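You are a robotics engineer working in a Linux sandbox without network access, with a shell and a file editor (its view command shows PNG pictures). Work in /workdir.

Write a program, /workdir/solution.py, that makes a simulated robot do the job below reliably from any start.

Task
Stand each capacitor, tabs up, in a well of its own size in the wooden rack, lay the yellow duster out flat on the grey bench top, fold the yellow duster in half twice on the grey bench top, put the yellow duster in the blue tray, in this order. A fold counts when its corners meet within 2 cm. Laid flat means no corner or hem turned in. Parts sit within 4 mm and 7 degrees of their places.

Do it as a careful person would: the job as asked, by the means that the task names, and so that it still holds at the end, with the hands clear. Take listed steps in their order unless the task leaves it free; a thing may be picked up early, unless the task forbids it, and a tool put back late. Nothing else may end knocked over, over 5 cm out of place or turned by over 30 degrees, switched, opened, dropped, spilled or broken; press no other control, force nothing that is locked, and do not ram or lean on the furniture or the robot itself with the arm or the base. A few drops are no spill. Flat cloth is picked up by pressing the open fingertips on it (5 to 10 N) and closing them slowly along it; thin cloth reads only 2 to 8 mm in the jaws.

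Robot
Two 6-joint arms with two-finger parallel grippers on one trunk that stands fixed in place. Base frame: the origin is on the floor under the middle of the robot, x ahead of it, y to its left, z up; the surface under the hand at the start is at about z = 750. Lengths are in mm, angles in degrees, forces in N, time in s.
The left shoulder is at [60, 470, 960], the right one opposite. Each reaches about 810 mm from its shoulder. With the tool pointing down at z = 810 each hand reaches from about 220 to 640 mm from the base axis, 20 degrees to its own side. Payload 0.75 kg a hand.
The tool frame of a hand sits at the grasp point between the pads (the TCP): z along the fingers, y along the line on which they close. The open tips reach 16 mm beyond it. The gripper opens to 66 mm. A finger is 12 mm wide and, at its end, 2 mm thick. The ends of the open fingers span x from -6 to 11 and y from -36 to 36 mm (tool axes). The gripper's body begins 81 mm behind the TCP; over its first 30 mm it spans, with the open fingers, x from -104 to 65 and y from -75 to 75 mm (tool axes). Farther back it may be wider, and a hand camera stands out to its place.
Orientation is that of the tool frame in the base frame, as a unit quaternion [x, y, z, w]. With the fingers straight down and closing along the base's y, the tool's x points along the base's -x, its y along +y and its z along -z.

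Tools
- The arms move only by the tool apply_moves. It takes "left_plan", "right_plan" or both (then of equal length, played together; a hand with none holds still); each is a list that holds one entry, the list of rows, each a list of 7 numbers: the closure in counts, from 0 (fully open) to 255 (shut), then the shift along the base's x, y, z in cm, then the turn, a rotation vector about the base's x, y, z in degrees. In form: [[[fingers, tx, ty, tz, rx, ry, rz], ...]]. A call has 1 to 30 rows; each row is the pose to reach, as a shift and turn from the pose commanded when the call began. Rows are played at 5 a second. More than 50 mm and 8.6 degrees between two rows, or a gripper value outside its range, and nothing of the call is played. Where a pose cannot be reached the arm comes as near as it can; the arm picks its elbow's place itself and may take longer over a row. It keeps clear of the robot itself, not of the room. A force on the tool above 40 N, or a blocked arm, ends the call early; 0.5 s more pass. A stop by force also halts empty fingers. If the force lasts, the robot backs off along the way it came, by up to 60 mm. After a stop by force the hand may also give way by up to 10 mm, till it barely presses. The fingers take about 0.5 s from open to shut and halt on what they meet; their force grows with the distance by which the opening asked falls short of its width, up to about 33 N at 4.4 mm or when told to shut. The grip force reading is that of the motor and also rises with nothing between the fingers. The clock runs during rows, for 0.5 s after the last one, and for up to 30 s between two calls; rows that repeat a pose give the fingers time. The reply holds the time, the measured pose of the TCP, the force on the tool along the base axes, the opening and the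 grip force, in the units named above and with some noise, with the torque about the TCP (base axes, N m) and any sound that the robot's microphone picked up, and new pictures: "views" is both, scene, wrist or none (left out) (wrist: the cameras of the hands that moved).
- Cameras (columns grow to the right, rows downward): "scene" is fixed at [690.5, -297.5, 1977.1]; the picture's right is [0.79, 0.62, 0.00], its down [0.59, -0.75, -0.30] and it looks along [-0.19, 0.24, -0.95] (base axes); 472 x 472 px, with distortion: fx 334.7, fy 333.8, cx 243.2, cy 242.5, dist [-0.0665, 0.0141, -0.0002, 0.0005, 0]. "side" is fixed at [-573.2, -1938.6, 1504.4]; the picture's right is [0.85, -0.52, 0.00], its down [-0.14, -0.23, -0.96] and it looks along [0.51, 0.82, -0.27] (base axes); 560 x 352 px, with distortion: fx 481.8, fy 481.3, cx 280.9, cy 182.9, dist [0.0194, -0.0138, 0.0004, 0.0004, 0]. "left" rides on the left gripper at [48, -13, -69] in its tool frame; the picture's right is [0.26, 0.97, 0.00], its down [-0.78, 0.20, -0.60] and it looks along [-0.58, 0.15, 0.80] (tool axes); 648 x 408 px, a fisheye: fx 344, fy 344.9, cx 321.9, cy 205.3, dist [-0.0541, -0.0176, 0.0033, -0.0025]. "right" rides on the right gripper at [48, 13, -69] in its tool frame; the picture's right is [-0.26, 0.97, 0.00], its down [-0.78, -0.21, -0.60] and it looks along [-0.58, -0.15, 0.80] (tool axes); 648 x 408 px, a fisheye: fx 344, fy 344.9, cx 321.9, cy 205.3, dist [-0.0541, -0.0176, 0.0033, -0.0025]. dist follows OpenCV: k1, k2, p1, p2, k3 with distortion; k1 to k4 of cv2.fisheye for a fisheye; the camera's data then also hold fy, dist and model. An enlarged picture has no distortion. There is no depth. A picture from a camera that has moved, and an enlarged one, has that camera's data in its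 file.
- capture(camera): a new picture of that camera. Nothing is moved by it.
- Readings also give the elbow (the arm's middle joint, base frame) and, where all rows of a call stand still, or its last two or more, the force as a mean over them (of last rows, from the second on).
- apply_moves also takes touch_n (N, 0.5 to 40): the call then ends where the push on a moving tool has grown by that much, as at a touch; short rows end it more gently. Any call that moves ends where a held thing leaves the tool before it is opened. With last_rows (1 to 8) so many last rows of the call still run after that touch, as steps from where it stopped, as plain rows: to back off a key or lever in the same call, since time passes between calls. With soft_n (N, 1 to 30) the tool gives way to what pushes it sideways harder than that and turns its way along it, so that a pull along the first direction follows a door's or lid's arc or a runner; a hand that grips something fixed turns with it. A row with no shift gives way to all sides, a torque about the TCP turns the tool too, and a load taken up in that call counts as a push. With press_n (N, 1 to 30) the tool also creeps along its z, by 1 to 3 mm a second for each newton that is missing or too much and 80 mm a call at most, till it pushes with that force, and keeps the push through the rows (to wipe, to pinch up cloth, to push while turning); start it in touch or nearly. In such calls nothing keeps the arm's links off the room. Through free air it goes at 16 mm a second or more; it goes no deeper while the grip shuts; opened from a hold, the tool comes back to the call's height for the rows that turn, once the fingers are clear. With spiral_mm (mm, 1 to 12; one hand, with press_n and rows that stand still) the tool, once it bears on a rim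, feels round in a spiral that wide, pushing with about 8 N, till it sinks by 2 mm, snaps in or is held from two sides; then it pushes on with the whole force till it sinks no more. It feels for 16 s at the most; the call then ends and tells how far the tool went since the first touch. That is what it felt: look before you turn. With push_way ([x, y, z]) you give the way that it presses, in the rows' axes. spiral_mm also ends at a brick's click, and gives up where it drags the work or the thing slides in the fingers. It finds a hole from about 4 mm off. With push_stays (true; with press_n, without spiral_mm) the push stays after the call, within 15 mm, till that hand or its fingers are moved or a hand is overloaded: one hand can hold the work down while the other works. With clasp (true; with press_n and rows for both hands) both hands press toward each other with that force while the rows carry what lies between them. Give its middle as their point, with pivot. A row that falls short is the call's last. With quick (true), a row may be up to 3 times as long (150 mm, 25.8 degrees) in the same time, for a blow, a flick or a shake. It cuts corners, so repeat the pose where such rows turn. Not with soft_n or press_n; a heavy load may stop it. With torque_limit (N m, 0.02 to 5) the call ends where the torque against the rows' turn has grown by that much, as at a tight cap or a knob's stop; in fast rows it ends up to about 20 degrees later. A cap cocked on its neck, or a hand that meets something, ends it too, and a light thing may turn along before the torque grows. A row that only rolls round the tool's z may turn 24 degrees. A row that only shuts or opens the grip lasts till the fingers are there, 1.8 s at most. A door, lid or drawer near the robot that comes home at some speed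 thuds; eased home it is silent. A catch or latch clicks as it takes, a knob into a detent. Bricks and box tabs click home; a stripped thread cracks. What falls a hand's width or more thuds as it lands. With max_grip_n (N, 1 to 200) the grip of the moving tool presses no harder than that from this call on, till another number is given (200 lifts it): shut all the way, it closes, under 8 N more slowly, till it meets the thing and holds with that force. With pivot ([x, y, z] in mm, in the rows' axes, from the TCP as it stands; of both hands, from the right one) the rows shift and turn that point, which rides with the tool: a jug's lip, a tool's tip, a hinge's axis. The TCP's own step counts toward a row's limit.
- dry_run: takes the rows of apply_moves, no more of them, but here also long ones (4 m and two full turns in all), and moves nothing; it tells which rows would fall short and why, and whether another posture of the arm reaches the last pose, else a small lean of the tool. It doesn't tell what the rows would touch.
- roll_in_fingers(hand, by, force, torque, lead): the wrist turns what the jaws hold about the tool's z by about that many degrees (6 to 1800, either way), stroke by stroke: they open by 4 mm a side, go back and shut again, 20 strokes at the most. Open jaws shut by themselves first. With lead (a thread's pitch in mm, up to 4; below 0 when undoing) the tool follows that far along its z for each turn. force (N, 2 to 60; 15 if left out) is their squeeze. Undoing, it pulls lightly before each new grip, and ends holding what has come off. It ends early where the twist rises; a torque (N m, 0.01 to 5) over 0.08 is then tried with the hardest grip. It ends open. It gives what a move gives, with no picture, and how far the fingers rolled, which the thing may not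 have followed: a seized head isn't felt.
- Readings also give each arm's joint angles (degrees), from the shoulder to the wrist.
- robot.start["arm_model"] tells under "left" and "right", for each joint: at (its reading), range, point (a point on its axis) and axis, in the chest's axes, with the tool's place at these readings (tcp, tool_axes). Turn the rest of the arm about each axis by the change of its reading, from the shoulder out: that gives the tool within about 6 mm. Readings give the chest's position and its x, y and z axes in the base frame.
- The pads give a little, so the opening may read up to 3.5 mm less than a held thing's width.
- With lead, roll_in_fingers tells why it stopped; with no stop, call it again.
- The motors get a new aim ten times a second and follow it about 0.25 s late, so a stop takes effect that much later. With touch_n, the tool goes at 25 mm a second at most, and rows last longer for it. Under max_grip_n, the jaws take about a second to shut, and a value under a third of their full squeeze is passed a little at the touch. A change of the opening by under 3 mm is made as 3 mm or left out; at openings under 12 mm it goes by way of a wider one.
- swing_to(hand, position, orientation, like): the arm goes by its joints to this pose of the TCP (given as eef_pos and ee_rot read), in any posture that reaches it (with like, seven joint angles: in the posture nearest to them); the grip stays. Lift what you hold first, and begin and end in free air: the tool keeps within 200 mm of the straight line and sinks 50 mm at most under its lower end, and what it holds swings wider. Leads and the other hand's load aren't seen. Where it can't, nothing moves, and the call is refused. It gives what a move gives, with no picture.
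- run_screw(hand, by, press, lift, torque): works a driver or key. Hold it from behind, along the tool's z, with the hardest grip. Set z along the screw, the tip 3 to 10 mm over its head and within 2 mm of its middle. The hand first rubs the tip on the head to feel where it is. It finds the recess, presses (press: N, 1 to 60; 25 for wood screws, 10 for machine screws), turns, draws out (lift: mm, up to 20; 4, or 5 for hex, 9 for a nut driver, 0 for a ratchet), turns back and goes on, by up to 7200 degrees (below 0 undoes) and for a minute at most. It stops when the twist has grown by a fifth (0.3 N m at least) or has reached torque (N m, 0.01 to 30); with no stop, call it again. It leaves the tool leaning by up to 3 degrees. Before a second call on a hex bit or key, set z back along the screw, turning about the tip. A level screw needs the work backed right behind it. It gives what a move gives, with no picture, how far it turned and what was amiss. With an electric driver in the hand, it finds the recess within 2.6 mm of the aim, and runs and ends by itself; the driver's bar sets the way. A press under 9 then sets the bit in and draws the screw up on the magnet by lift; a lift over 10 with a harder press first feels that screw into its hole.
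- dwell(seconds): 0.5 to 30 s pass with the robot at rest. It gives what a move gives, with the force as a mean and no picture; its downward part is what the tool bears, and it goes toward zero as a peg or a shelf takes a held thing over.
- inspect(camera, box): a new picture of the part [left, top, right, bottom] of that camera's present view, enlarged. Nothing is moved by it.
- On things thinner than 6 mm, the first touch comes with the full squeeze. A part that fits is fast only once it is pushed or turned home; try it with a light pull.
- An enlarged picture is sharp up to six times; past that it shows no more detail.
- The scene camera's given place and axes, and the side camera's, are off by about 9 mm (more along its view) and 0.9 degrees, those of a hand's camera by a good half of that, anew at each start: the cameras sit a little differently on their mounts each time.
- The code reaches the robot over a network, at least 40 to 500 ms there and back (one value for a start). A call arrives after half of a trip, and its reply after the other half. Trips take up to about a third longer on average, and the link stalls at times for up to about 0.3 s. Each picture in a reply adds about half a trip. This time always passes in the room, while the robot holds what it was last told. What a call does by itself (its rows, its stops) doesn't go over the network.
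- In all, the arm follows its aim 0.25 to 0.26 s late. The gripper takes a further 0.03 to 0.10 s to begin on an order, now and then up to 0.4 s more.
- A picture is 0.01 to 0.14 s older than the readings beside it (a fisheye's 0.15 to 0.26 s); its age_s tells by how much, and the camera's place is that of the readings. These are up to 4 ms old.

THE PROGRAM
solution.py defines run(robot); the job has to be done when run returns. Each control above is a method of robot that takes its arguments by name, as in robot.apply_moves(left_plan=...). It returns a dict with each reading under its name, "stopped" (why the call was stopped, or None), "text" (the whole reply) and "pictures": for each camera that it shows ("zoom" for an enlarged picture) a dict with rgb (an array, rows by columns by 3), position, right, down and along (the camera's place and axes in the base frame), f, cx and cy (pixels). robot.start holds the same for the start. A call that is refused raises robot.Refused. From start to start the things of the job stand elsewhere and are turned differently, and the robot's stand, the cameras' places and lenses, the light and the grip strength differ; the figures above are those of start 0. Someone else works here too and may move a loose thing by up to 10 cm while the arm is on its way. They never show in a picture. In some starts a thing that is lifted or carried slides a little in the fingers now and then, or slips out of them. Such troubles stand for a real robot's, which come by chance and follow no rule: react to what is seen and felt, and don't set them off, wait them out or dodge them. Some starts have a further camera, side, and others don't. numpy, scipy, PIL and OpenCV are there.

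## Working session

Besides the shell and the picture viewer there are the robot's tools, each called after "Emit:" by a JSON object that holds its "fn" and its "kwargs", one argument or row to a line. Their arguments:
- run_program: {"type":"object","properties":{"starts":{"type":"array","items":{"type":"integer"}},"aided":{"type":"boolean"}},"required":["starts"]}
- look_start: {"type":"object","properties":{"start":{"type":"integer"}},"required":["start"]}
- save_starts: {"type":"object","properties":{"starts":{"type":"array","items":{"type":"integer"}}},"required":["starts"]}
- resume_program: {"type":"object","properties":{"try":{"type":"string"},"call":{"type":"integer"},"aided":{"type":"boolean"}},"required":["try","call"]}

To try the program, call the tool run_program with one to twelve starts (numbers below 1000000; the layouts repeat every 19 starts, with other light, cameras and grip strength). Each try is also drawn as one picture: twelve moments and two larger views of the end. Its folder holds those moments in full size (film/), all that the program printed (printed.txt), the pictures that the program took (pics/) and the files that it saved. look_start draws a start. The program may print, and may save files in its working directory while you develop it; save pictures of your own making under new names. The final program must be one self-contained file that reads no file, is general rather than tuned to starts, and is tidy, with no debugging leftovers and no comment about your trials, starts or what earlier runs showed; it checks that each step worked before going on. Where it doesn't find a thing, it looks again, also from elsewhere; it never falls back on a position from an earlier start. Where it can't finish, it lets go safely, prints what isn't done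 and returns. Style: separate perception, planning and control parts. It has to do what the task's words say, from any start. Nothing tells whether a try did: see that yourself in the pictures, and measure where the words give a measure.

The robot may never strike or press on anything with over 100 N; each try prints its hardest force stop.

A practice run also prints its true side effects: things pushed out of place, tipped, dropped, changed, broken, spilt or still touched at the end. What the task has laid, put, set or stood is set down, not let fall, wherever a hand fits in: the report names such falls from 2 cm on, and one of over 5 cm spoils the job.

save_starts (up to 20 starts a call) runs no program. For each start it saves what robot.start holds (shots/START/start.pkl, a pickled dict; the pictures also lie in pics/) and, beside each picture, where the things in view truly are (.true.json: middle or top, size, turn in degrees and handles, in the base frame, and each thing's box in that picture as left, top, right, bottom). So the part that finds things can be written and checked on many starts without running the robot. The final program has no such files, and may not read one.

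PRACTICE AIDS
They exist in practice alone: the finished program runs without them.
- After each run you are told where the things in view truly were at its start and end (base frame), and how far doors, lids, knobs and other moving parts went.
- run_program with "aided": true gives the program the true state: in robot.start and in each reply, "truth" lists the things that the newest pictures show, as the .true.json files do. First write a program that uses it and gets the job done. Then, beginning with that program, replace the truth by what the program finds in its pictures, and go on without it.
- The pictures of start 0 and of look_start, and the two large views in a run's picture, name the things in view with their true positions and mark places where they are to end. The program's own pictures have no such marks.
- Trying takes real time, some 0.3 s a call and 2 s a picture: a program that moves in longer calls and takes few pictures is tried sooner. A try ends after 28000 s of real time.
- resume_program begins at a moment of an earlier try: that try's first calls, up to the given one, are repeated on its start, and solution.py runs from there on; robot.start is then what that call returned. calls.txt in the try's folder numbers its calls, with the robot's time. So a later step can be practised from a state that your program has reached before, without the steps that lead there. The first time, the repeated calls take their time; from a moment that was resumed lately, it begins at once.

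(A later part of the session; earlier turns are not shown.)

View /workdir/v/a.png

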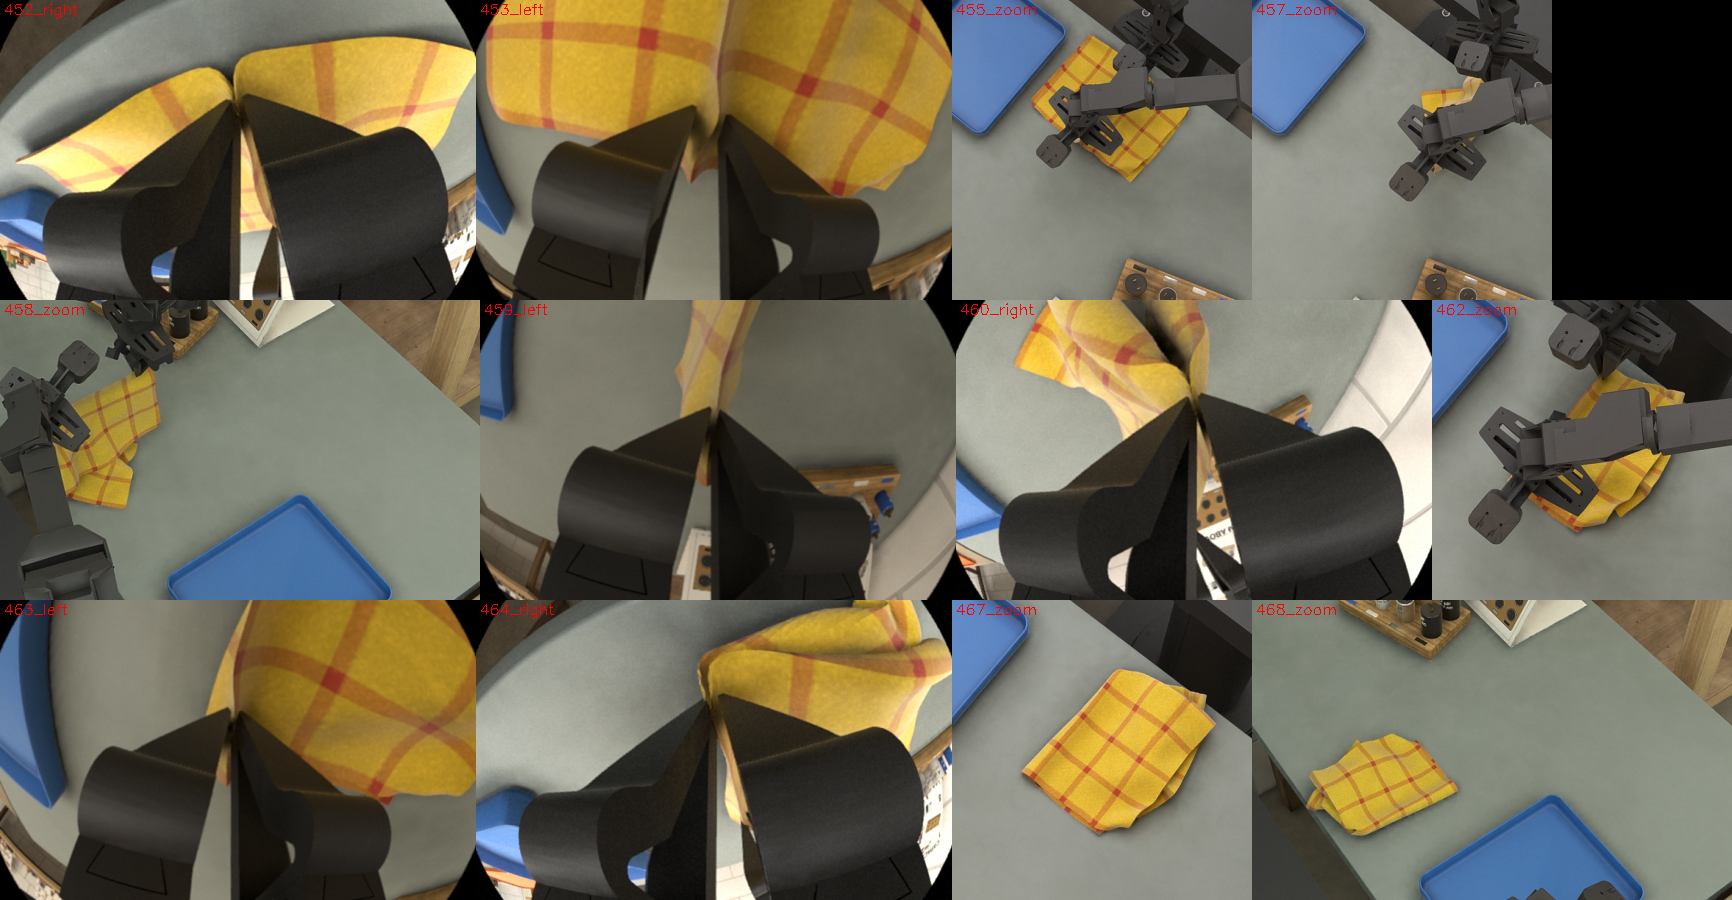

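```bash
cd /workdir && ls && wc -l src/*.py && cat src/h_control.py
```

```text
an1.py
an10.py
an11.py
an12.py
an13.py
an14.py
an15.py
an16.py
an17.py
an18.py
an19.py
an2.py
an20.py
an21.py
an22.py
an23.py
an24.py
an25.py
an26.py
an27.py
an28.py
an29.py
an3.py
an30.py
an31.py
an32.py
an33.py
an4.py
an5.py
an6.py
an7.py
an8.py
an9.py
build.py
cal.pkl
cal_0.pkl
cal_12.pkl
dev_c1.py
dev_caps.py
dev_common.py
dev_ctl.py
dev_d1.py
dev_k0.py
dev_k1.py
dev_k10.py
dev_k2.py
dev_k3.py
dev_k4.py
dev_k5.py
dev_k6.py
dev_k7.py
dev_k8.py
dev_k9.py
dev_p1.py
dev_survey.py
geo.py
lib.py
mont.py
off.py
pics
runs
sheet.py
shots
solution.py
src
start0
v
   56 src/a_head.py
  284 src/b_geometry.py
  303 src/c_perception.py
  171 src/d_capacitors.py
  112 src/e_duster.py
   92 src/f_calibration.py
  255 src/g_planning.py
  262 src/h_control.py
  104 src/j_survey.py
  185 src/k_racking.py
 1824 total


# ======================================================================================================
# Control
# ======================================================================================================

ROW_TIME, MOST_ROWS = 0.2, 30
ROW_SHIFT, ROW_TURN = 48.0, np.radians(8.3)
STIFFNESS = np.array([43.0, 265.0, 227.0, 10.0, 37.0, 10.4])  # of the joints, in N m per radian


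class Friction:
    """Learns how far from its aim each joint comes to rest: it sags under its load and drags against its motion."""

    def __init__(self):
        # For each joint, in degrees: offset, sag per N m, drag, drag per N m.
        self.terms = np.array([[0, 0, 0.12, 0], [0, 0.11, 0.2, 0.075], [0, 0.05, 0.15, 0.06]] + [[0, 0, 0.25, 0]] * 3)
        self.spread = np.tile(np.diag(np.array([0.15, 0.04, 0.1, 0.02]) ** 2), (6, 1, 1))

    @staticmethod
    def _factors(torques, ways):
        return np.stack([np.ones(6), torques, -ways, -ways * np.abs(torques)], 1)

    def lag(self, torques, ways):
        return np.radians(np.sum(self._factors(torques, ways) * self.terms, 1))

    def learn(self, torques, ways, lag, travel):
        """Takes in the lag of those joints that came to rest after moving."""
        misses = np.degrees(lag - self.lag(torques, ways))
        for i, factors in enumerate(self._factors(torques, ways)):
            if abs(ways[i]) > 0.9 and abs(misses[i]) < 1.5:
                self.spread[i] += np.diag([1.0, 0, 0.3, 0]) * (0.02 + 0.002 * min(np.degrees(travel), 30)) ** 2
                gain = self.spread[i] @ factors / (factors @ self.spread[i] @ factors + 0.06 ** 2)
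                self.terms[i] += gain * misses[i]
                self.terms[i, 2:] = np.maximum(self.terms[i, 2:], 0.0)
                self.spread[i] -= np.outer(gain, factors @ self.spread[i])

    def expect_new_load(self):
        self.spread[:, 0, 0] += np.array([0, 0.3, 0.2, 0.1, 0.2, 0]) ** 2


class Arm:
    """What is known of one arm: its readings, the pose that it was last told, and its grip."""

    def __init__(self, side, start):
        self.side = side
        self.model, self.friction = ArmModel(side, start), Friction()
        self.frame = View(start['pictures'][side])
        self.bench_colour = bench_colour(self.frame)
        self.command = None
        self.closure = 0.0
        self.read(start)

    def read(self, reply):
        joints = np.radians(np.array(reply[self.side + '_joint angles'])[Chain.JOINTS])
        pose, jacobian, _ = self.model.chain.forward(joints)
        miss, shifts = reply[self.side + '_eef_pos'] - pose[:3, 3], jacobian[:3]
        self.joints = joints + shifts.T @ np.linalg.solve(shifts @ shifts.T + 150 ** 2 * np.eye(3), miss)
        self.opening = reply[self.side + '_gripper_width']
        self.grip_force = reply[self.side + '_gripper_force']

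    @property
    def pose(self):
        return self.model.tool(self.joints)

    @property
    def position(self):
        return self.pose[:3, 3]

    def joints_along(self, poses):
        track, joints = [], self.joints
        for pose in poses:
            joints = self.model.joints_for(pose, joints)
            if joints is None or self.model.chain.margin(joints) < np.radians(1):
                raise Trouble(f'the {self.side} arm does not reach {np.round(pose[:3, 3])}')
            track.append(joints)
        return np.array(track)

    def aims_along(self, track):
        """Joint aims that make up for sag and drag, and the way in which each joint moves last."""
        aims, ways, former = [], np.zeros(6), self.joints
        for joints in track:
            step = joints - former
            ways = np.where(np.abs(step) > np.radians(0.015), np.sign(step), ways)
            former = np.where(np.abs(step) > np.radians(0.015), joints, former)
            aims.append(joints - self.friction.lag(self.model.chain.weight_torques(joints), ways))
        return aims, ways

    def resting_aim(self, joints):
        """The aim under which the joints stay where they are without creeping."""
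        return joints - self.friction.lag(self.model.chain.weight_torques(joints), np.zeros(6))

    def pressing_aim(self, joints, force):
        """The aim under which the fingertips, held up at these joints, press down with this force."""
        pose, jacobian, _ = self.model.chain.forward(joints)
        torques = -force * (jacobian[:3].T + np.cross(jacobian[3:].T, pose[:3, :3] @ TIP)) @ UP / 1000
        lag = self.friction.lag(self.model.chain.weight_torques(joints), np.clip(torques / 0.3, -1, 1))
        return joints + torques / STIFFNESS - lag

    def row(self, command, closure):
        swing = turn_vector(command[:3, :3] @ self.command[:3, :3].T)
        return [float(value) for value in np.r_[closure, (command[:3, 3] - self.command[:3, 3]) / 10, np.degrees(swing)]]


def closure_for(opening):
    return float(np.clip(255 * (1 - opening / FULL_OPENING), 0, 255))


def separation(first, second):
    """Distance and angle between two poses."""
    return np.linalg.norm(first[:3, 3] - second[:3, 3]), np.linalg.norm(turn_vector(first[:3, :3] @ second[:3, :3].T))


def timed_rows(routes, speed, spin):
    """The poses, row by row, along routes of equally many poses, played together with a gentle start and end."""
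    legs = np.array([[separation(a, b) for a, b in zip(route, route[1:])] for route in routes]).max(0)
    ends = np.r_[0, np.cumsum(np.maximum(legs[:, 0] / speed, np.degrees(legs[:, 1]) / spin) + 1e-6)]
    count = int(np.ceil(ends[-1] / ROW_TIME + (0.9 if ends[-1] > 0.05 else 0)))
    paces = np.minimum(1.0, np.minimum(np.arange(1, count + 1), np.arange(count, 0, -1)) / 2)
    marks = np.interp(np.cumsum(paces) / paces.sum() * ends[-1], ends, np.arange(len(ends)))
    spots = [(min(int(mark), len(legs) - 1), mark - min(int(mark), len(legs) - 1)) for mark in marks]
    return [[blend(route[leg], route[leg + 1], share) for leg, share in spots] for route in routes]


def within_row_limits(starts, commands):
    """The rows of commands for several arms, with more put in wherever a step would be too long."""
    rows, former = [], starts
    for row in zip(*commands):
        steps = np.array([separation(a, b) for a, b in zip(former, row)]) / (ROW_SHIFT, ROW_TURN)
        parts = int(steps.max()) + 1
        rows += [[blend(a, b, (i + 1) / parts) for a, b in zip(former, row)] for i in range(parts)]
        former = row
    return rows


class Rig:
    """The robot's two arms and its cameras. Poses are true ones, as far as the arms' models know."""

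    def __init__(self, robot):
        self.robot = robot
        self.left, self.right = self.arms = tuple(Arm(side, robot.start) for side in ('left', 'right'))
        scene = View(robot.start['pictures']['scene'])
        self.scene_pose, self.scene_given, self.scene_colour = scene.pose, scene.pose, bench_colour(scene)
        self.scene_frame = scene

    def _call(self, control, **arguments):
        reply = getattr(self.robot, control)(**arguments)
        if 'left_joint angles' in reply:
            for arm in self.arms:
                arm.read(reply)
        return reply

    def _swing(self, arm, joints):
        command = arm.model.chain.pose(arm.resting_aim(joints))
        reply = self._call('swing_to', hand=arm.side, position=command[:3, 3].tolist(),
                           orientation=Rotation.from_matrix(command[:3, :3]).as_quat().tolist(),
                           like=np.insert(np.degrees(joints), 2, 0.0).tolist())
        arm.command = None if reply['stopped'] else command

    def know_command(self, arm):
        """Rows count from the pose last told, which a stop or a press changes; a swing on the spot sets it anew."""
        for _ in range(3):
            if arm.command is None:
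                self._swing(arm, arm.joints)
        if arm.command is None:
            raise Trouble(f'the {arm.side} arm is held up')

    def _play(self, arms, rows, closures=None, **options):
        """Plays rows of commands; gives the last reply."""
        calls = -(-len(rows) // MOST_ROWS)
        for part in np.array_split(np.arange(len(rows)), calls):
            plans = {arm.side + '_plan': [[arm.row(rows[k][i], arm.closure if closures is None else closures[k][i])
                                           for k in part]] for i, arm in enumerate(arms)}
            reply = self._call('apply_moves', **plans, **options)
            for i, arm in enumerate(arms):
                arm.command = None if reply['stopped'] else rows[part[-1]][i]
            if reply['stopped']:
                break
        return reply

    def move(self, routes, speed=160.0, spin=36.0, free=True):
        """Takes each arm through its list of poses; with `free` nothing is to hold the hands back."""
        arms = list(routes)
        for arm in arms:
            self.know_command(arm)
        timed = timed_rows([[arm.pose] + list(routes[arm]) for arm in arms], speed, spin)
        tracks = [arm.joints_along(poses) for arm, poses in zip(arms, timed)]
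        plans = [arm.aims_along(track) for arm, track in zip(arms, tracks)]
        commands = [[arm.model.chain.pose(aim) for aim in aims + [aims[-1], arm.resting_aim(track[-1])]]
                    for arm, track, (aims, _) in zip(arms, tracks, plans)]
        before = [arm.joints for arm in arms]
        reply = self._play(arms, within_row_limits([arm.command for arm in arms], commands))
        if reply['stopped']:
            raise Trouble(reply['stopped'])
        for arm, track, (aims, ways), was in zip(arms, tracks, plans, before):
            if np.abs(arm.joints - track[-1]).max() > np.radians(1.4 if free else 4.0):
                arm.command = None                # the robot has changed the order, to keep clear of itself
            elif free:
                moved = np.abs(arm.joints - was) > np.radians(0.08)
                arm.friction.learn(arm.model.chain.weight_torques(arm.joints), ways * moved,
                                   arm.joints - aims[-1], np.abs(track[-1] - was).max())

    def go(self, arm, *poses, **manner):
        self.move({arm: poses}, **manner)

    def settle(self, arm, pose, tolerance=0.5, tries=4):
        """Corrects the hand's pose till it is within `tolerance` mm."""
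        for _ in range(tries):
            distance, angle = separation(arm.pose, pose)
            if distance + 60 * angle < tolerance:
                return
            self.go(arm, pose, speed=60)

    def press(self, routes, force, openings=None):
        """Takes the fingertips through these poses, one to a row, pressing down with this force.

        `openings` holds the grips' opening for each row.
        """
        arms = list(routes)
        for arm in arms:
            self.know_command(arm)
        commands = [[arm.model.chain.pose(arm.pressing_aim(joints, force)) for joints in arm.joints_along(routes[arm])] for arm in arms]
        closures = None if openings is None else [[closure_for(opening)] * len(arms) for opening in openings]
        for arm in arms if closures else ():
            arm.closure = closures[-1][0]
        self._play(arms, list(zip(*commands)), closures)

    def grip(self, openings, rows=1, **options):
        """Sets the openings of the hands, which stand still, over so many rows."""
        arms = list(openings)
        for arm in arms:
            self.know_command(arm)
        closures = np.linspace([arm.closure for arm in arms], [closure_for(openings[arm]) for arm in arms], rows + 1)[1:]
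        for arm, closure in zip(arms, closures[-1]):
            arm.closure = closure
        self._play(arms, [[arm.command for arm in arms]] * rows, closures, **options)

    def look(self, arm, points=None):
        """A picture from a hand's camera, enlarged round `points` if they are given."""
        if points is None:
            view = View(self._call('capture', camera=arm.side)['pictures'][arm.side])
            arm.bench_colour = bench_colour(view, arm.bench_colour)
            arm.joints = arm.model.joints_behind(view, arm.joints)
            pose = arm.pose @ arm.model.seat
        else:
            box = arm.frame.placed(arm.pose @ arm.model.seat).box_round(points)
            view = View(self._call('inspect', camera=arm.side, box=box)['pictures']['zoom'])
            arm.bench_colour = bench_colour(view, arm.bench_colour)
            pose = arm.pose @ arm.model.seat @ inverse(arm.model.chain.pose(arm.joints) @ arm.model.mount) @ view.pose
        view.rgb *= GREY / arm.bench_colour
        return view.placed(pose)

    def overview(self, points=None):
        """A picture from the scene camera, enlarged round `points` if they are given."""
        if points is None:
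            view = View(self._call('capture', camera='scene')['pictures']['scene'])
        else:
            box = self.scene_frame.placed(self.scene_pose).box_round(points)
            view = View(self._call('inspect', camera='scene', box=box)['pictures']['zoom'])
        self.scene_colour = bench_colour(view, self.scene_colour)
        view.rgb *= GREY / self.scene_colour
        return view.placed(self.scene_pose @ inverse(self.scene_given) @ view.pose)
```

```bash
cd /workdir && cat dev_common.py dev_k0.py dev_k6.py dev_k7.py dev_k8.py dev_k9.py dev_k10.py build.py
```

```text
import pickle, time, os
np.set_printoptions(precision=2,suppress=True,linewidth=200,sign=' ')
class Spy:
    """Wraps the robot: keeps the newest truth and a log of calls."""
    def __init__(s,robot): s.r=robot; s.start=robot.start; s.Refused=robot.Refused; s.truth={}; s.before=0; s.log=[]; s.last=robot.start; s.t=0; s.note(robot.start)
    def note(s,r):
        for t in r.get('truth') or []:
            if 'capacitor' in t['name'] and 'rack' not in t['name']: continue
            s.truth[t['name']]=t
        if r.get('truth'): s.all=r['truth']
        s.t=r.get('t',s.t)
    def __getattr__(s,name):
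        f=getattr(s.r,name)
        def g(**kw):
            t=time.time(); r=f(**kw); s.note(r); s.last=r
            s.log.append((name,{k:v for k,v in kw.items()},{k:v for k,v in r.items() if k not in('pictures',)},time.time()-t))
            return r
        return g
def save_state(rig,name,**extra):
    r=rig.robot; rig.robot=None
    pickle.dump((rig.__dict__,extra),open(name,'wb')) ; rig.robot=r
def P(p,yaw=0,lean=0,roll=0): return make_pose(p,tool_axes(yaw,lean,roll))
def save_view(v,name): cv2.imwrite(name,np.clip(v.rgb,0,255).astype(np.uint8)[...,::-1])
class _U(pickle.Unpickler):
    def find_class(s,m,n): return globals()[n] if n in globals() and not m.startswith(('numpy','builtins','copyreg','scipy')) else super().find_class(m,n)
class _P(pickle.Pickler):
    def reducer_override(s,o):
        if isinstance(o,type) and globals().get(o.__name__) is o and o.__module__==__name__: return (eval,('__import__("builtins").KLASS["%s"]'%o.__name__,))
        return NotImplemented
import builtins; builtins.KLASS=globals()
def dump(o,name): _P(open(name,'wb')).dump(o)
def load(name): return pickle.load(open(name,'rb'))
def save_state(rig,name,**extra):
    spy=rig.robot; d=dict(rig.__dict__); d.pop('robot')
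    n=getattr(spy,'before',0)+len(spy.log); dump((d,extra,n),name+'.pkl'); print('STATE',name,'call',n,'t',spy.t,'real',round(sum(l[3] for l in spy.log)))
def load_state(robot,name):
    d,extra,n=load(name); rig=Rig.__new__(Rig); rig.__dict__.update(d)
    if robot is not None: rig.robot=Spy(robot); rig.robot.before=n
    return rig,extra
_LOG=[None]
def print(*a,**k):
    if __name__ in('__main__','off') and not os.path.exists('solution.py') or os.getcwd()=='/workdir': return builtins.print(*a,**k)
    if _LOG[0] is None: _LOG[0]=open('log.txt','w')
    builtins.print(*a,**k,file=_LOG[0],flush=True)
FMT={}
def trace(*names):
    for n in names:
        def mk(f,n):
            def g(*a,**k):
                try: r=f(*a,**k)
                except Trouble as e:
                    print(' ',n,'TROUBLE',e,'call',SPY.before+len(SPY.log),'t',SPY.t); raise
                print(' ',n,'call',SPY.before+len(SPY.log),'t',SPY.t,FMT.get(n,lambda r,a:'')(r,a)); return r
            return g
        globals()[n]=mk(globals()[n],n)
TIP=np.array([2.,0,16])
def tp(p,yaw=0,lean=0,roll=0):
    a=tool_axes(yaw,lean,roll); return make_pose(np.asarray(p,float)-a@TIP,a)
def tipof(arm): return carry(arm.pose,TIP)
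def begin(robot,path):
    global SPY,rig,room,L,R,E
    rig,E=load_state(robot,'/workdir/runs/'+path+'.pkl'); SPY=rig.robot; room=E['room']; L,R=rig.arms
    return rig
def gauge():
    if 'T' not in E:
        rig.overview(); rk=SPY.truth['wooden capacitor rack']; tr=SPY.truth['blue tray']
        a=np.array(rk['centre'][:2])-tr['centre'][:2]; b=room.rack[:2,3]-room.tray[:2,3]
        dy=bearing(b)-bearing(a); E['T']=level_pose(*room.rack[:2,3],0,dy)@inverse(level_pose(*rk['centre'][:2],0,0)); print('gauge',pose_change(E['T']))
    return E['T']
def corners(tag='',centre=(450,60),rad=300,side=False):
    T=gauge(); v=rig.overview(at_height(np.array(centre)+circle(rad,8)[0][:,:2],750.)); d=SPY.truth['yellow duster']; c=carry(T,np.array(d['own_corners']))
    print(tag,'call',SPY.before+len(SPY.log),'t',SPY.t,'corners',c.round().astype(int).tolist(),'open',d['lies_open'],'top',d['top_z'],'L',tipof(L).round(),L.opening,'R',tipof(R).round(),R.opening)
    if side: SPY.inspect(camera='side',box=side if side is not True else [150,60,430,340])
    return c
def note(tag):
    r=SPY.last; print('   ',tag,'t',r.get('t'),'stopped',r.get('stopped'),*[f"{s[0]} op {r.get(s+'_gripper_width')} gf {r.get(s+'_gripper_force')} F {r.get(s+'_wrist_force')} tip {tipof(getattr(rig,s)).round(1)}" for s in('left','right')])
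def pinch(spec,opening=36,over=6,rows=6,look=True):
    """spec: arm->(xy,yaw,lean)"""
    for a in spec: a.closure=closure_for(opening)
    at=lambda z:{a:[tp(at_height(np.asarray(p,float)[:2],750+z+5*np.sin(np.radians(abs(l)))),y,l)] for a,(p,y,l) in spec.items()}
    rig.move(at(60)); 
    if look: [rig.look(a) for a in spec]
    rig.move(at(8),speed=100); rig.move(at(-over),speed=30,free=False); note('pressed')
    if look: [rig.look(a) for a in spec]
    rig.grip({a:0 for a in spec},rows=rows); note('closed')
    if SPY.last['stopped']: print(SPY.last['text'])
    if look: [rig.look(a) for a in spec]
def save(name): save_state(rig,name,**E)
def rel(arms,rows,**o):
    """raw rows relative to the command: rows=[(closure,dx,dy,dz mm)]"""
    r=rig._call('apply_moves',**{a.side+'_plan':[[[float(c),x/10,y/10,z/10,0,0,0] for c,x,y,z in rows]] for a in arms},**o)
    for a in arms: a.command=None; a.closure=rows[-1][0]
    return r
def ppinch(spec,opening=36,press=7,rows=5,look=True,hover=60):
    for a in spec: a.closure=closure_for(opening)
    at=lambda z:{a:[tp(at_height(np.asarray(s[0],float)[:2],750+z+5*np.sin(np.radians(abs(s[2])))),*s[1:])] for a,s in spec.items()}
    rig.move(at(hover)); rig.move(at(10),speed=100); rig.move(at(1),speed=30,free=False); note('touch')
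    c0=closure_for(opening)
    rel(spec,[(c0,0,0,0)]*5,press_n=press,push_way=[0,0,-1]); note('pressed')
    if look: [rig.look(a) for a in spec]
    rel(spec,[(c,0,0,0) for c in np.linspace(c0,255,rows+1)[1:]],press_n=press,push_way=[0,0,-1]); note('closed')
    if SPY.last['stopped']: print(SPY.last['text'])
    if look: [rig.look(a) for a in spec]
    rel(spec,[(255,0,0,12),(255,0,0,25)]); note('lifted')
PLAYS=[]
_play0=Rig._play
def _play(s,arms,rows,closures=None,**o):
    r=_play0(s,arms,rows,closures,**o)
    for a in arms:
        if a.command is not None: PLAYS.append((a.side,a.model.chain.backward(a.command,a.joints),a.joints,r[a.side+'_wrist_force'],r[a.side+'_wrist_torque']))
    return r
Rig._play=_play
def save(name): save_state(rig,name,**E); dump(PLAYS,'plays.pkl')
def qpinch(spec,opening=30,over=12,rows=4,look=False,hover=50):
    for a in spec: a.closure=closure_for(opening)
    at=lambda z:{a:[tp(at_height(np.asarray(s[0],float)[:2],752+z+5*np.sin(np.radians(abs(s[2])))),*s[1:])] for a,s in spec.items()}
    rig.move(at(hover)); rig.move(at(6),speed=100); rig.move(at(-over),speed=30,free=False); note('pressed')
    if look: [rig.look(a) for a in spec]
    rig.grip({a:0 for a in spec},rows=rows); note('closed')
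    if SPY.last['stopped']: print(SPY.last['text'])
    if look: [rig.look(a) for a in spec]
    rig.move(at(15),speed=60,free=False)
def low(xy,z,yaw,lean,roll=0):
    """pose whose lowest finger edge is at (xy,z)"""
    a=tool_axes(yaw,lean,roll); return make_pose(np.r_[xy[:2],z]-a@(TIP+[5*np.clip(lean/10,-1,1),0,0]),a)
def jpinch(spec,opening=24,force=8,rows=3,look=False,hover=40,z=751.5,lift=15):
    for a in spec: a.closure=closure_for(opening)
    at=lambda h:{a:low(s[0],z+h,*s[1:]) for a,s in spec.items()}
    ls=lambda d:{a:[p] for a,p in d.items()}
    rig.move(ls(at(hover))); rig.move(ls(at(3)),speed=80); note('over')
    rig.press(at(0),force); note('pressed')
    if look: [rig.look(a) for a in spec]
    rig.grip({a:0 for a in spec},rows=rows); note('closed')
    if SPY.last['stopped']: print(SPY.last['text'])
    if look: [rig.look(a) for a in spec]
    rig.move(ls(at(lift)),speed=60,free=False); note('lifted')
def ls(d): return {a:[p] for a,p in d.items()}
def kpinch(spec,opening=44,force=4,look=False,hover=40,z=751.5,lift=15,slide=1.0):
    """spec: arm->(inner finger xy, outward unit vec, yaw, lean)"""
    for a in spec: a.closure=closure_for(opening)
    at=lambda h,o:{a:low(s[0]+s[1]*(opening/2+slide*(o-opening)/2),z+h,*s[2:]) for a,s in spec.items()}
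    rig.move(ls(at(hover,opening))); rig.move(ls(at(3,opening)),speed=80)
    rig.press({a:[p]*3 for a,p in at(0,opening).items()},force); note('pressed')
    if look: [rig.look(a) for a in spec]
    os_=list(np.arange(opening-5,11,-5))+[0,0,0,0]
    rig.press({a:[at(0,o)[a] for o in os_] for a in spec},force,os_); note('closed')
    if SPY.last['stopped']: print(SPY.last['stopped'])
    if look: [rig.look(a) for a in spec]
    rig.move(ls(at(lift,0)),speed=60,free=False); note('lifted')
def near_pair(c):
    i=np.argsort(c[:,0])[:2]; i=i[np.argsort(c[i,1])]; return c[i[0]],c[i[1]]
def far_pair(c):
    i=np.argsort(c[:,0])[2:]; i=i[np.argsort(c[i,1])]; return c[i[0]],c[i[1]]
def both(path,w,y0=20,**k):
    rig.move({a:[tp((x,y0+s*(w/2+dw),z),-s*yaw,l) for x,z,yaw,l,dw in path] for a,s in((L,1),(R,-1))},free=False,**k)
def away():
    rig.move({a:[lifted(a.pose,60),resting_pose(a.side)] for a in(L,R)})
def edge_pinch(c,opening=40,side=7,depth=9,lean=8,**k):
    r,l=near_pair(c); e=unit(at_height(l-r,0)); n=np.cross(e,UP); yaw=np.degrees(bearing(n))
    a,b=r+e*(side+opening)+n*depth,l-e*(side+opening)+n*depth
    kpinch({R:(a,-e,yaw+5,lean),L:(b,e,yaw-5,lean)},opening=opening,**k)
    return np.linalg.norm(a-b)
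def bis_pinch(c,opening=32,d=8,**k):
    r,l=near_pair(c); e=unit(at_height(l-r,0)); n=np.cross(e,UP); yaw=np.degrees(bearing(n))
    a,b=r+unit(n+e)*(d+opening),l+unit(n-e)*(d+opening)
    kpinch({R:(a,-unit(n+e),yaw+135,9),L:(b,-unit(n-e),yaw-135,9)},opening=opening,**k)
    return np.linalg.norm(a-b)
def spinch(spec,opening=46,force=6,rows=3,look=False,lift=20):
    """spec arm->(xy,yaw,lean)"""
    for a in spec: a.closure=closure_for(opening)
    at=lambda h:{a:low(s[0],751.5+h,*s[1:]) for a,s in spec.items()}
    rig.move(ls(at(45))); rig.move(ls(at(3)),speed=80)
    rig.press({a:[p]*3 for a,p in at(0).items()},force); note('pressed')
    if look: [rig.look(a) for a in spec]
    rig.grip({a:0 for a in spec},rows=rows); note('closed')
    if look: [rig.look(a) for a in spec]
    rig.move(ls(at(lift)),speed=60,free=False); note('lifted')
def two(rows,**k):
    rig.move({R:[tp(*r) for r,l in rows],L:[tp(*l) for r,l in rows]},free=False,**k)
def wpinch(spec,opening=64,force=6,step=5,look=False,lift=20):
    arms=list(spec)
    for a in spec: a.closure=closure_for(opening)
    at=lambda h:{a:low(s[0],751.5+h,*s[1:]) for a,s in spec.items()}
    rig.move(ls(at(45))); rig.move(ls(at(3)),speed=80)
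    rig.press({a:[p]*3 for a,p in at(0).items()},force); note('pressed')
    if look: [rig.look(a) for a in spec]
    for k in range(3):
        os_=list(np.arange(opening-step,11,-step))+[0]
        rig.press({a:[p]*len(os_) for a,p in at(0).items()},force,os_); note('closed')
        if not SPY.last['stopped']: break
        opening=min(a.opening for a in arms)
    if look: [rig.look(a) for a in spec]
    rig.move(ls(at(lift)),speed=60,free=False); note('lifted')
def quiet():
    T=gauge(); SPY.capture(camera='scene'); return carry(T,np.array(SPY.truth['yellow duster']['own_corners']))
def close(a,at,force,os_):
    for k in range(3):
        rig.press({a:[at(0)]*len(os_)},force,os_)
        if not SPY.last['stopped']: break
        print('      stop',a.opening); os_=[o for o in os_ if o<a.opening-2] or [0]
def test(a,depth,y,yaw,lean,opening,force,mode,lift=45):
    c0=quiet(); lo=c0[[3,2]]; up=c0[[0,1]]
    x=min(np.interp(y,lo[:,1],lo[:,0]),np.interp(y,up[:,1],up[:,0]))-depth
    at=lambda h:low((x,y),751.5+h,yaw,lean)
    a.closure=closure_for(opening); rig.go(a,at(30)); rig.go(a,at(3),speed=80); rig.press({a:[at(0)]*3},force); t0=SPY.t
    if mode=='fast': close(a,at,force,[0])
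    elif mode=='n':
        rel([a],[(closure_for(opening),0,0,0)]*5,press_n=8,push_way=[0,0,-1]); rel([a],[(c,0,0,0) for c in np.linspace(a.closure,255,9)[1:]],press_n=8,push_way=[0,0,-1])
    else: close(a,at,force,list(np.arange(opening-5,11,-5))+[0])
    o=[a.opening]
    if mode=='re':
        close(a,at,force,[20]); close(a,at,force,[0]); o.append(a.opening)
    if mode=='air':
        close(a,at,force,[20]); rig.go(a,at(0),free=False); rig.grip({a:0}); o.append(a.opening)
    rig._call('dwell',seconds=1.5); o.append(a.opening)
    t1=SPY.t; c1=quiet()
    try: rig.go(a,at(lift),speed=60,free=False)
    except Trouble as e: print(e)
    c2=quiet(); o.append(a.opening); rig.look(a)
    print((round(x),y),yaw,'op',opening,'F',force,mode,'t',round(t1-t0,1),'reads',o,'gf',a.grip_force,'close',np.linalg.norm(c1-c0,axis=1).round(),'lift',np.linalg.norm(c2-c1,axis=1).round(),'call',SPY.before+len(SPY.log))
    rig.go(a,at(3),speed=60,free=False); rig.press({a:[at(0)]*2},force); rig.press({a:[at(0)]*4},force,list(np.linspace(14,opening,4))); rig.go(a,at(30),free=False)
def fpinch(spec,opening=50,force=9,look=False,lift=20):
    arms=list(spec)
    for a in spec: a.closure=closure_for(opening)
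    at=lambda h:{a:low(s[0],751.5+h,*s[1:]) for a,s in spec.items()}
    rig.move(ls(at(45))); rig.move(ls(at(3)),speed=80)
    rig.press({a:[p]*3 for a,p in at(0).items()},force); note('pressed')
    for k in range(3):
        rig.press({a:[p] for a,p in at(0).items()},force,[0]); note('closed')
        if not SPY.last['stopped']: break
    if look: [rig.look(a) for a in spec]
    try: rig.move(ls(at(lift)),speed=60,free=False)
    except Trouble as e: print(e)
    note('lifted')
def fold2():
    two([(((295,30,905),10,22,10),((452,30,905),-10,5,-5)),(((295,135,910),10,25,20),((452,135,910),0,0,0))],speed=110); note('up')
    c=corners('up',side=[220,130,380,290]); [rig.look(a) for a in(L,R)]; save('up')
    two([(((295,120,878),10,25,20),((452,120,878),0,0,0)),
(((295,85,845),10,25,15),((452,85,845),0,0,0)),
(((295,30,795),5,22,10),((452,30,795),0,2,-5)),
(((295,0,770),0,22,10),((452,0,770),0,2,-10)),
(((295,-8,765),0,22,10),((452,-8,765),0,2,-12))],speed=100); note('down')
    c=corners('down',centre=(380,30),rad=190); [rig.look(a) for a in(L,R)]; save('down')
    rig.grip({L:30,R:30},rows=1); away()
    c=corners('folded',side=[220,130,380,290],centre=(380,30),rad=190); save('folded2')

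def gpinch(spec,opening=60,force=9,look=False,lift=12):
    arms=list(spec)
    for a in spec: a.closure=closure_for(opening)
    at=lambda h:{a:low(s[0],751.5+h,*s[1:]) for a,s in spec.items()}
    rig.move(ls(at(45))); rig.move(ls(at(3)),speed=80)
    rig.press({a:[p]*3 for a,p in at(0).items()},force); note('pressed')
    for k in range(3):
        rig.press({a:[p] for a,p in at(0).items()},force,[0]); note('closed')
        if not SPY.last['stopped']: break
    if look: [rig.look(a) for a in spec]
    for f in (2,-1): rig.press({a:[p]*3 for a,p in at(0).items()},f); note('eased %s'%f)
    for h in (3.5,6,lift):
        try: rig.move(ls(at(h)),speed=20,free=False)
        except Trouble as e: print(e)
        note('lifted %s'%h)
def run(robot):
    begin(robot,'033_start13/folded')
    y=21
    rig.go(R,low((297,y),800,0,22))
    gpinch({L:((455,y),-4,3)},look=True); corners('L')
    gpinch({R:((297,y),0,22)},look=True); corners('R')
    if min(L.opening,R.opening)<1 or not 2.8<L.opening<6: return
    fold2()
import glob,sys
s=''.join(open(f).read() for f in sorted(glob.glob('/workdir/src/*.py')))
open('/workdir/lib.py','w').write(s)
if len(sys.argv)>1:
    if sys.argv[1]=='lib': sys.exit()
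    s+='\n'+open('/workdir/dev_common.py').read()+''.join('\n'+open(f).read() for f in sys.argv[1:])
open('/workdir/solution.py','w').write(s.rstrip()+'\n')
```

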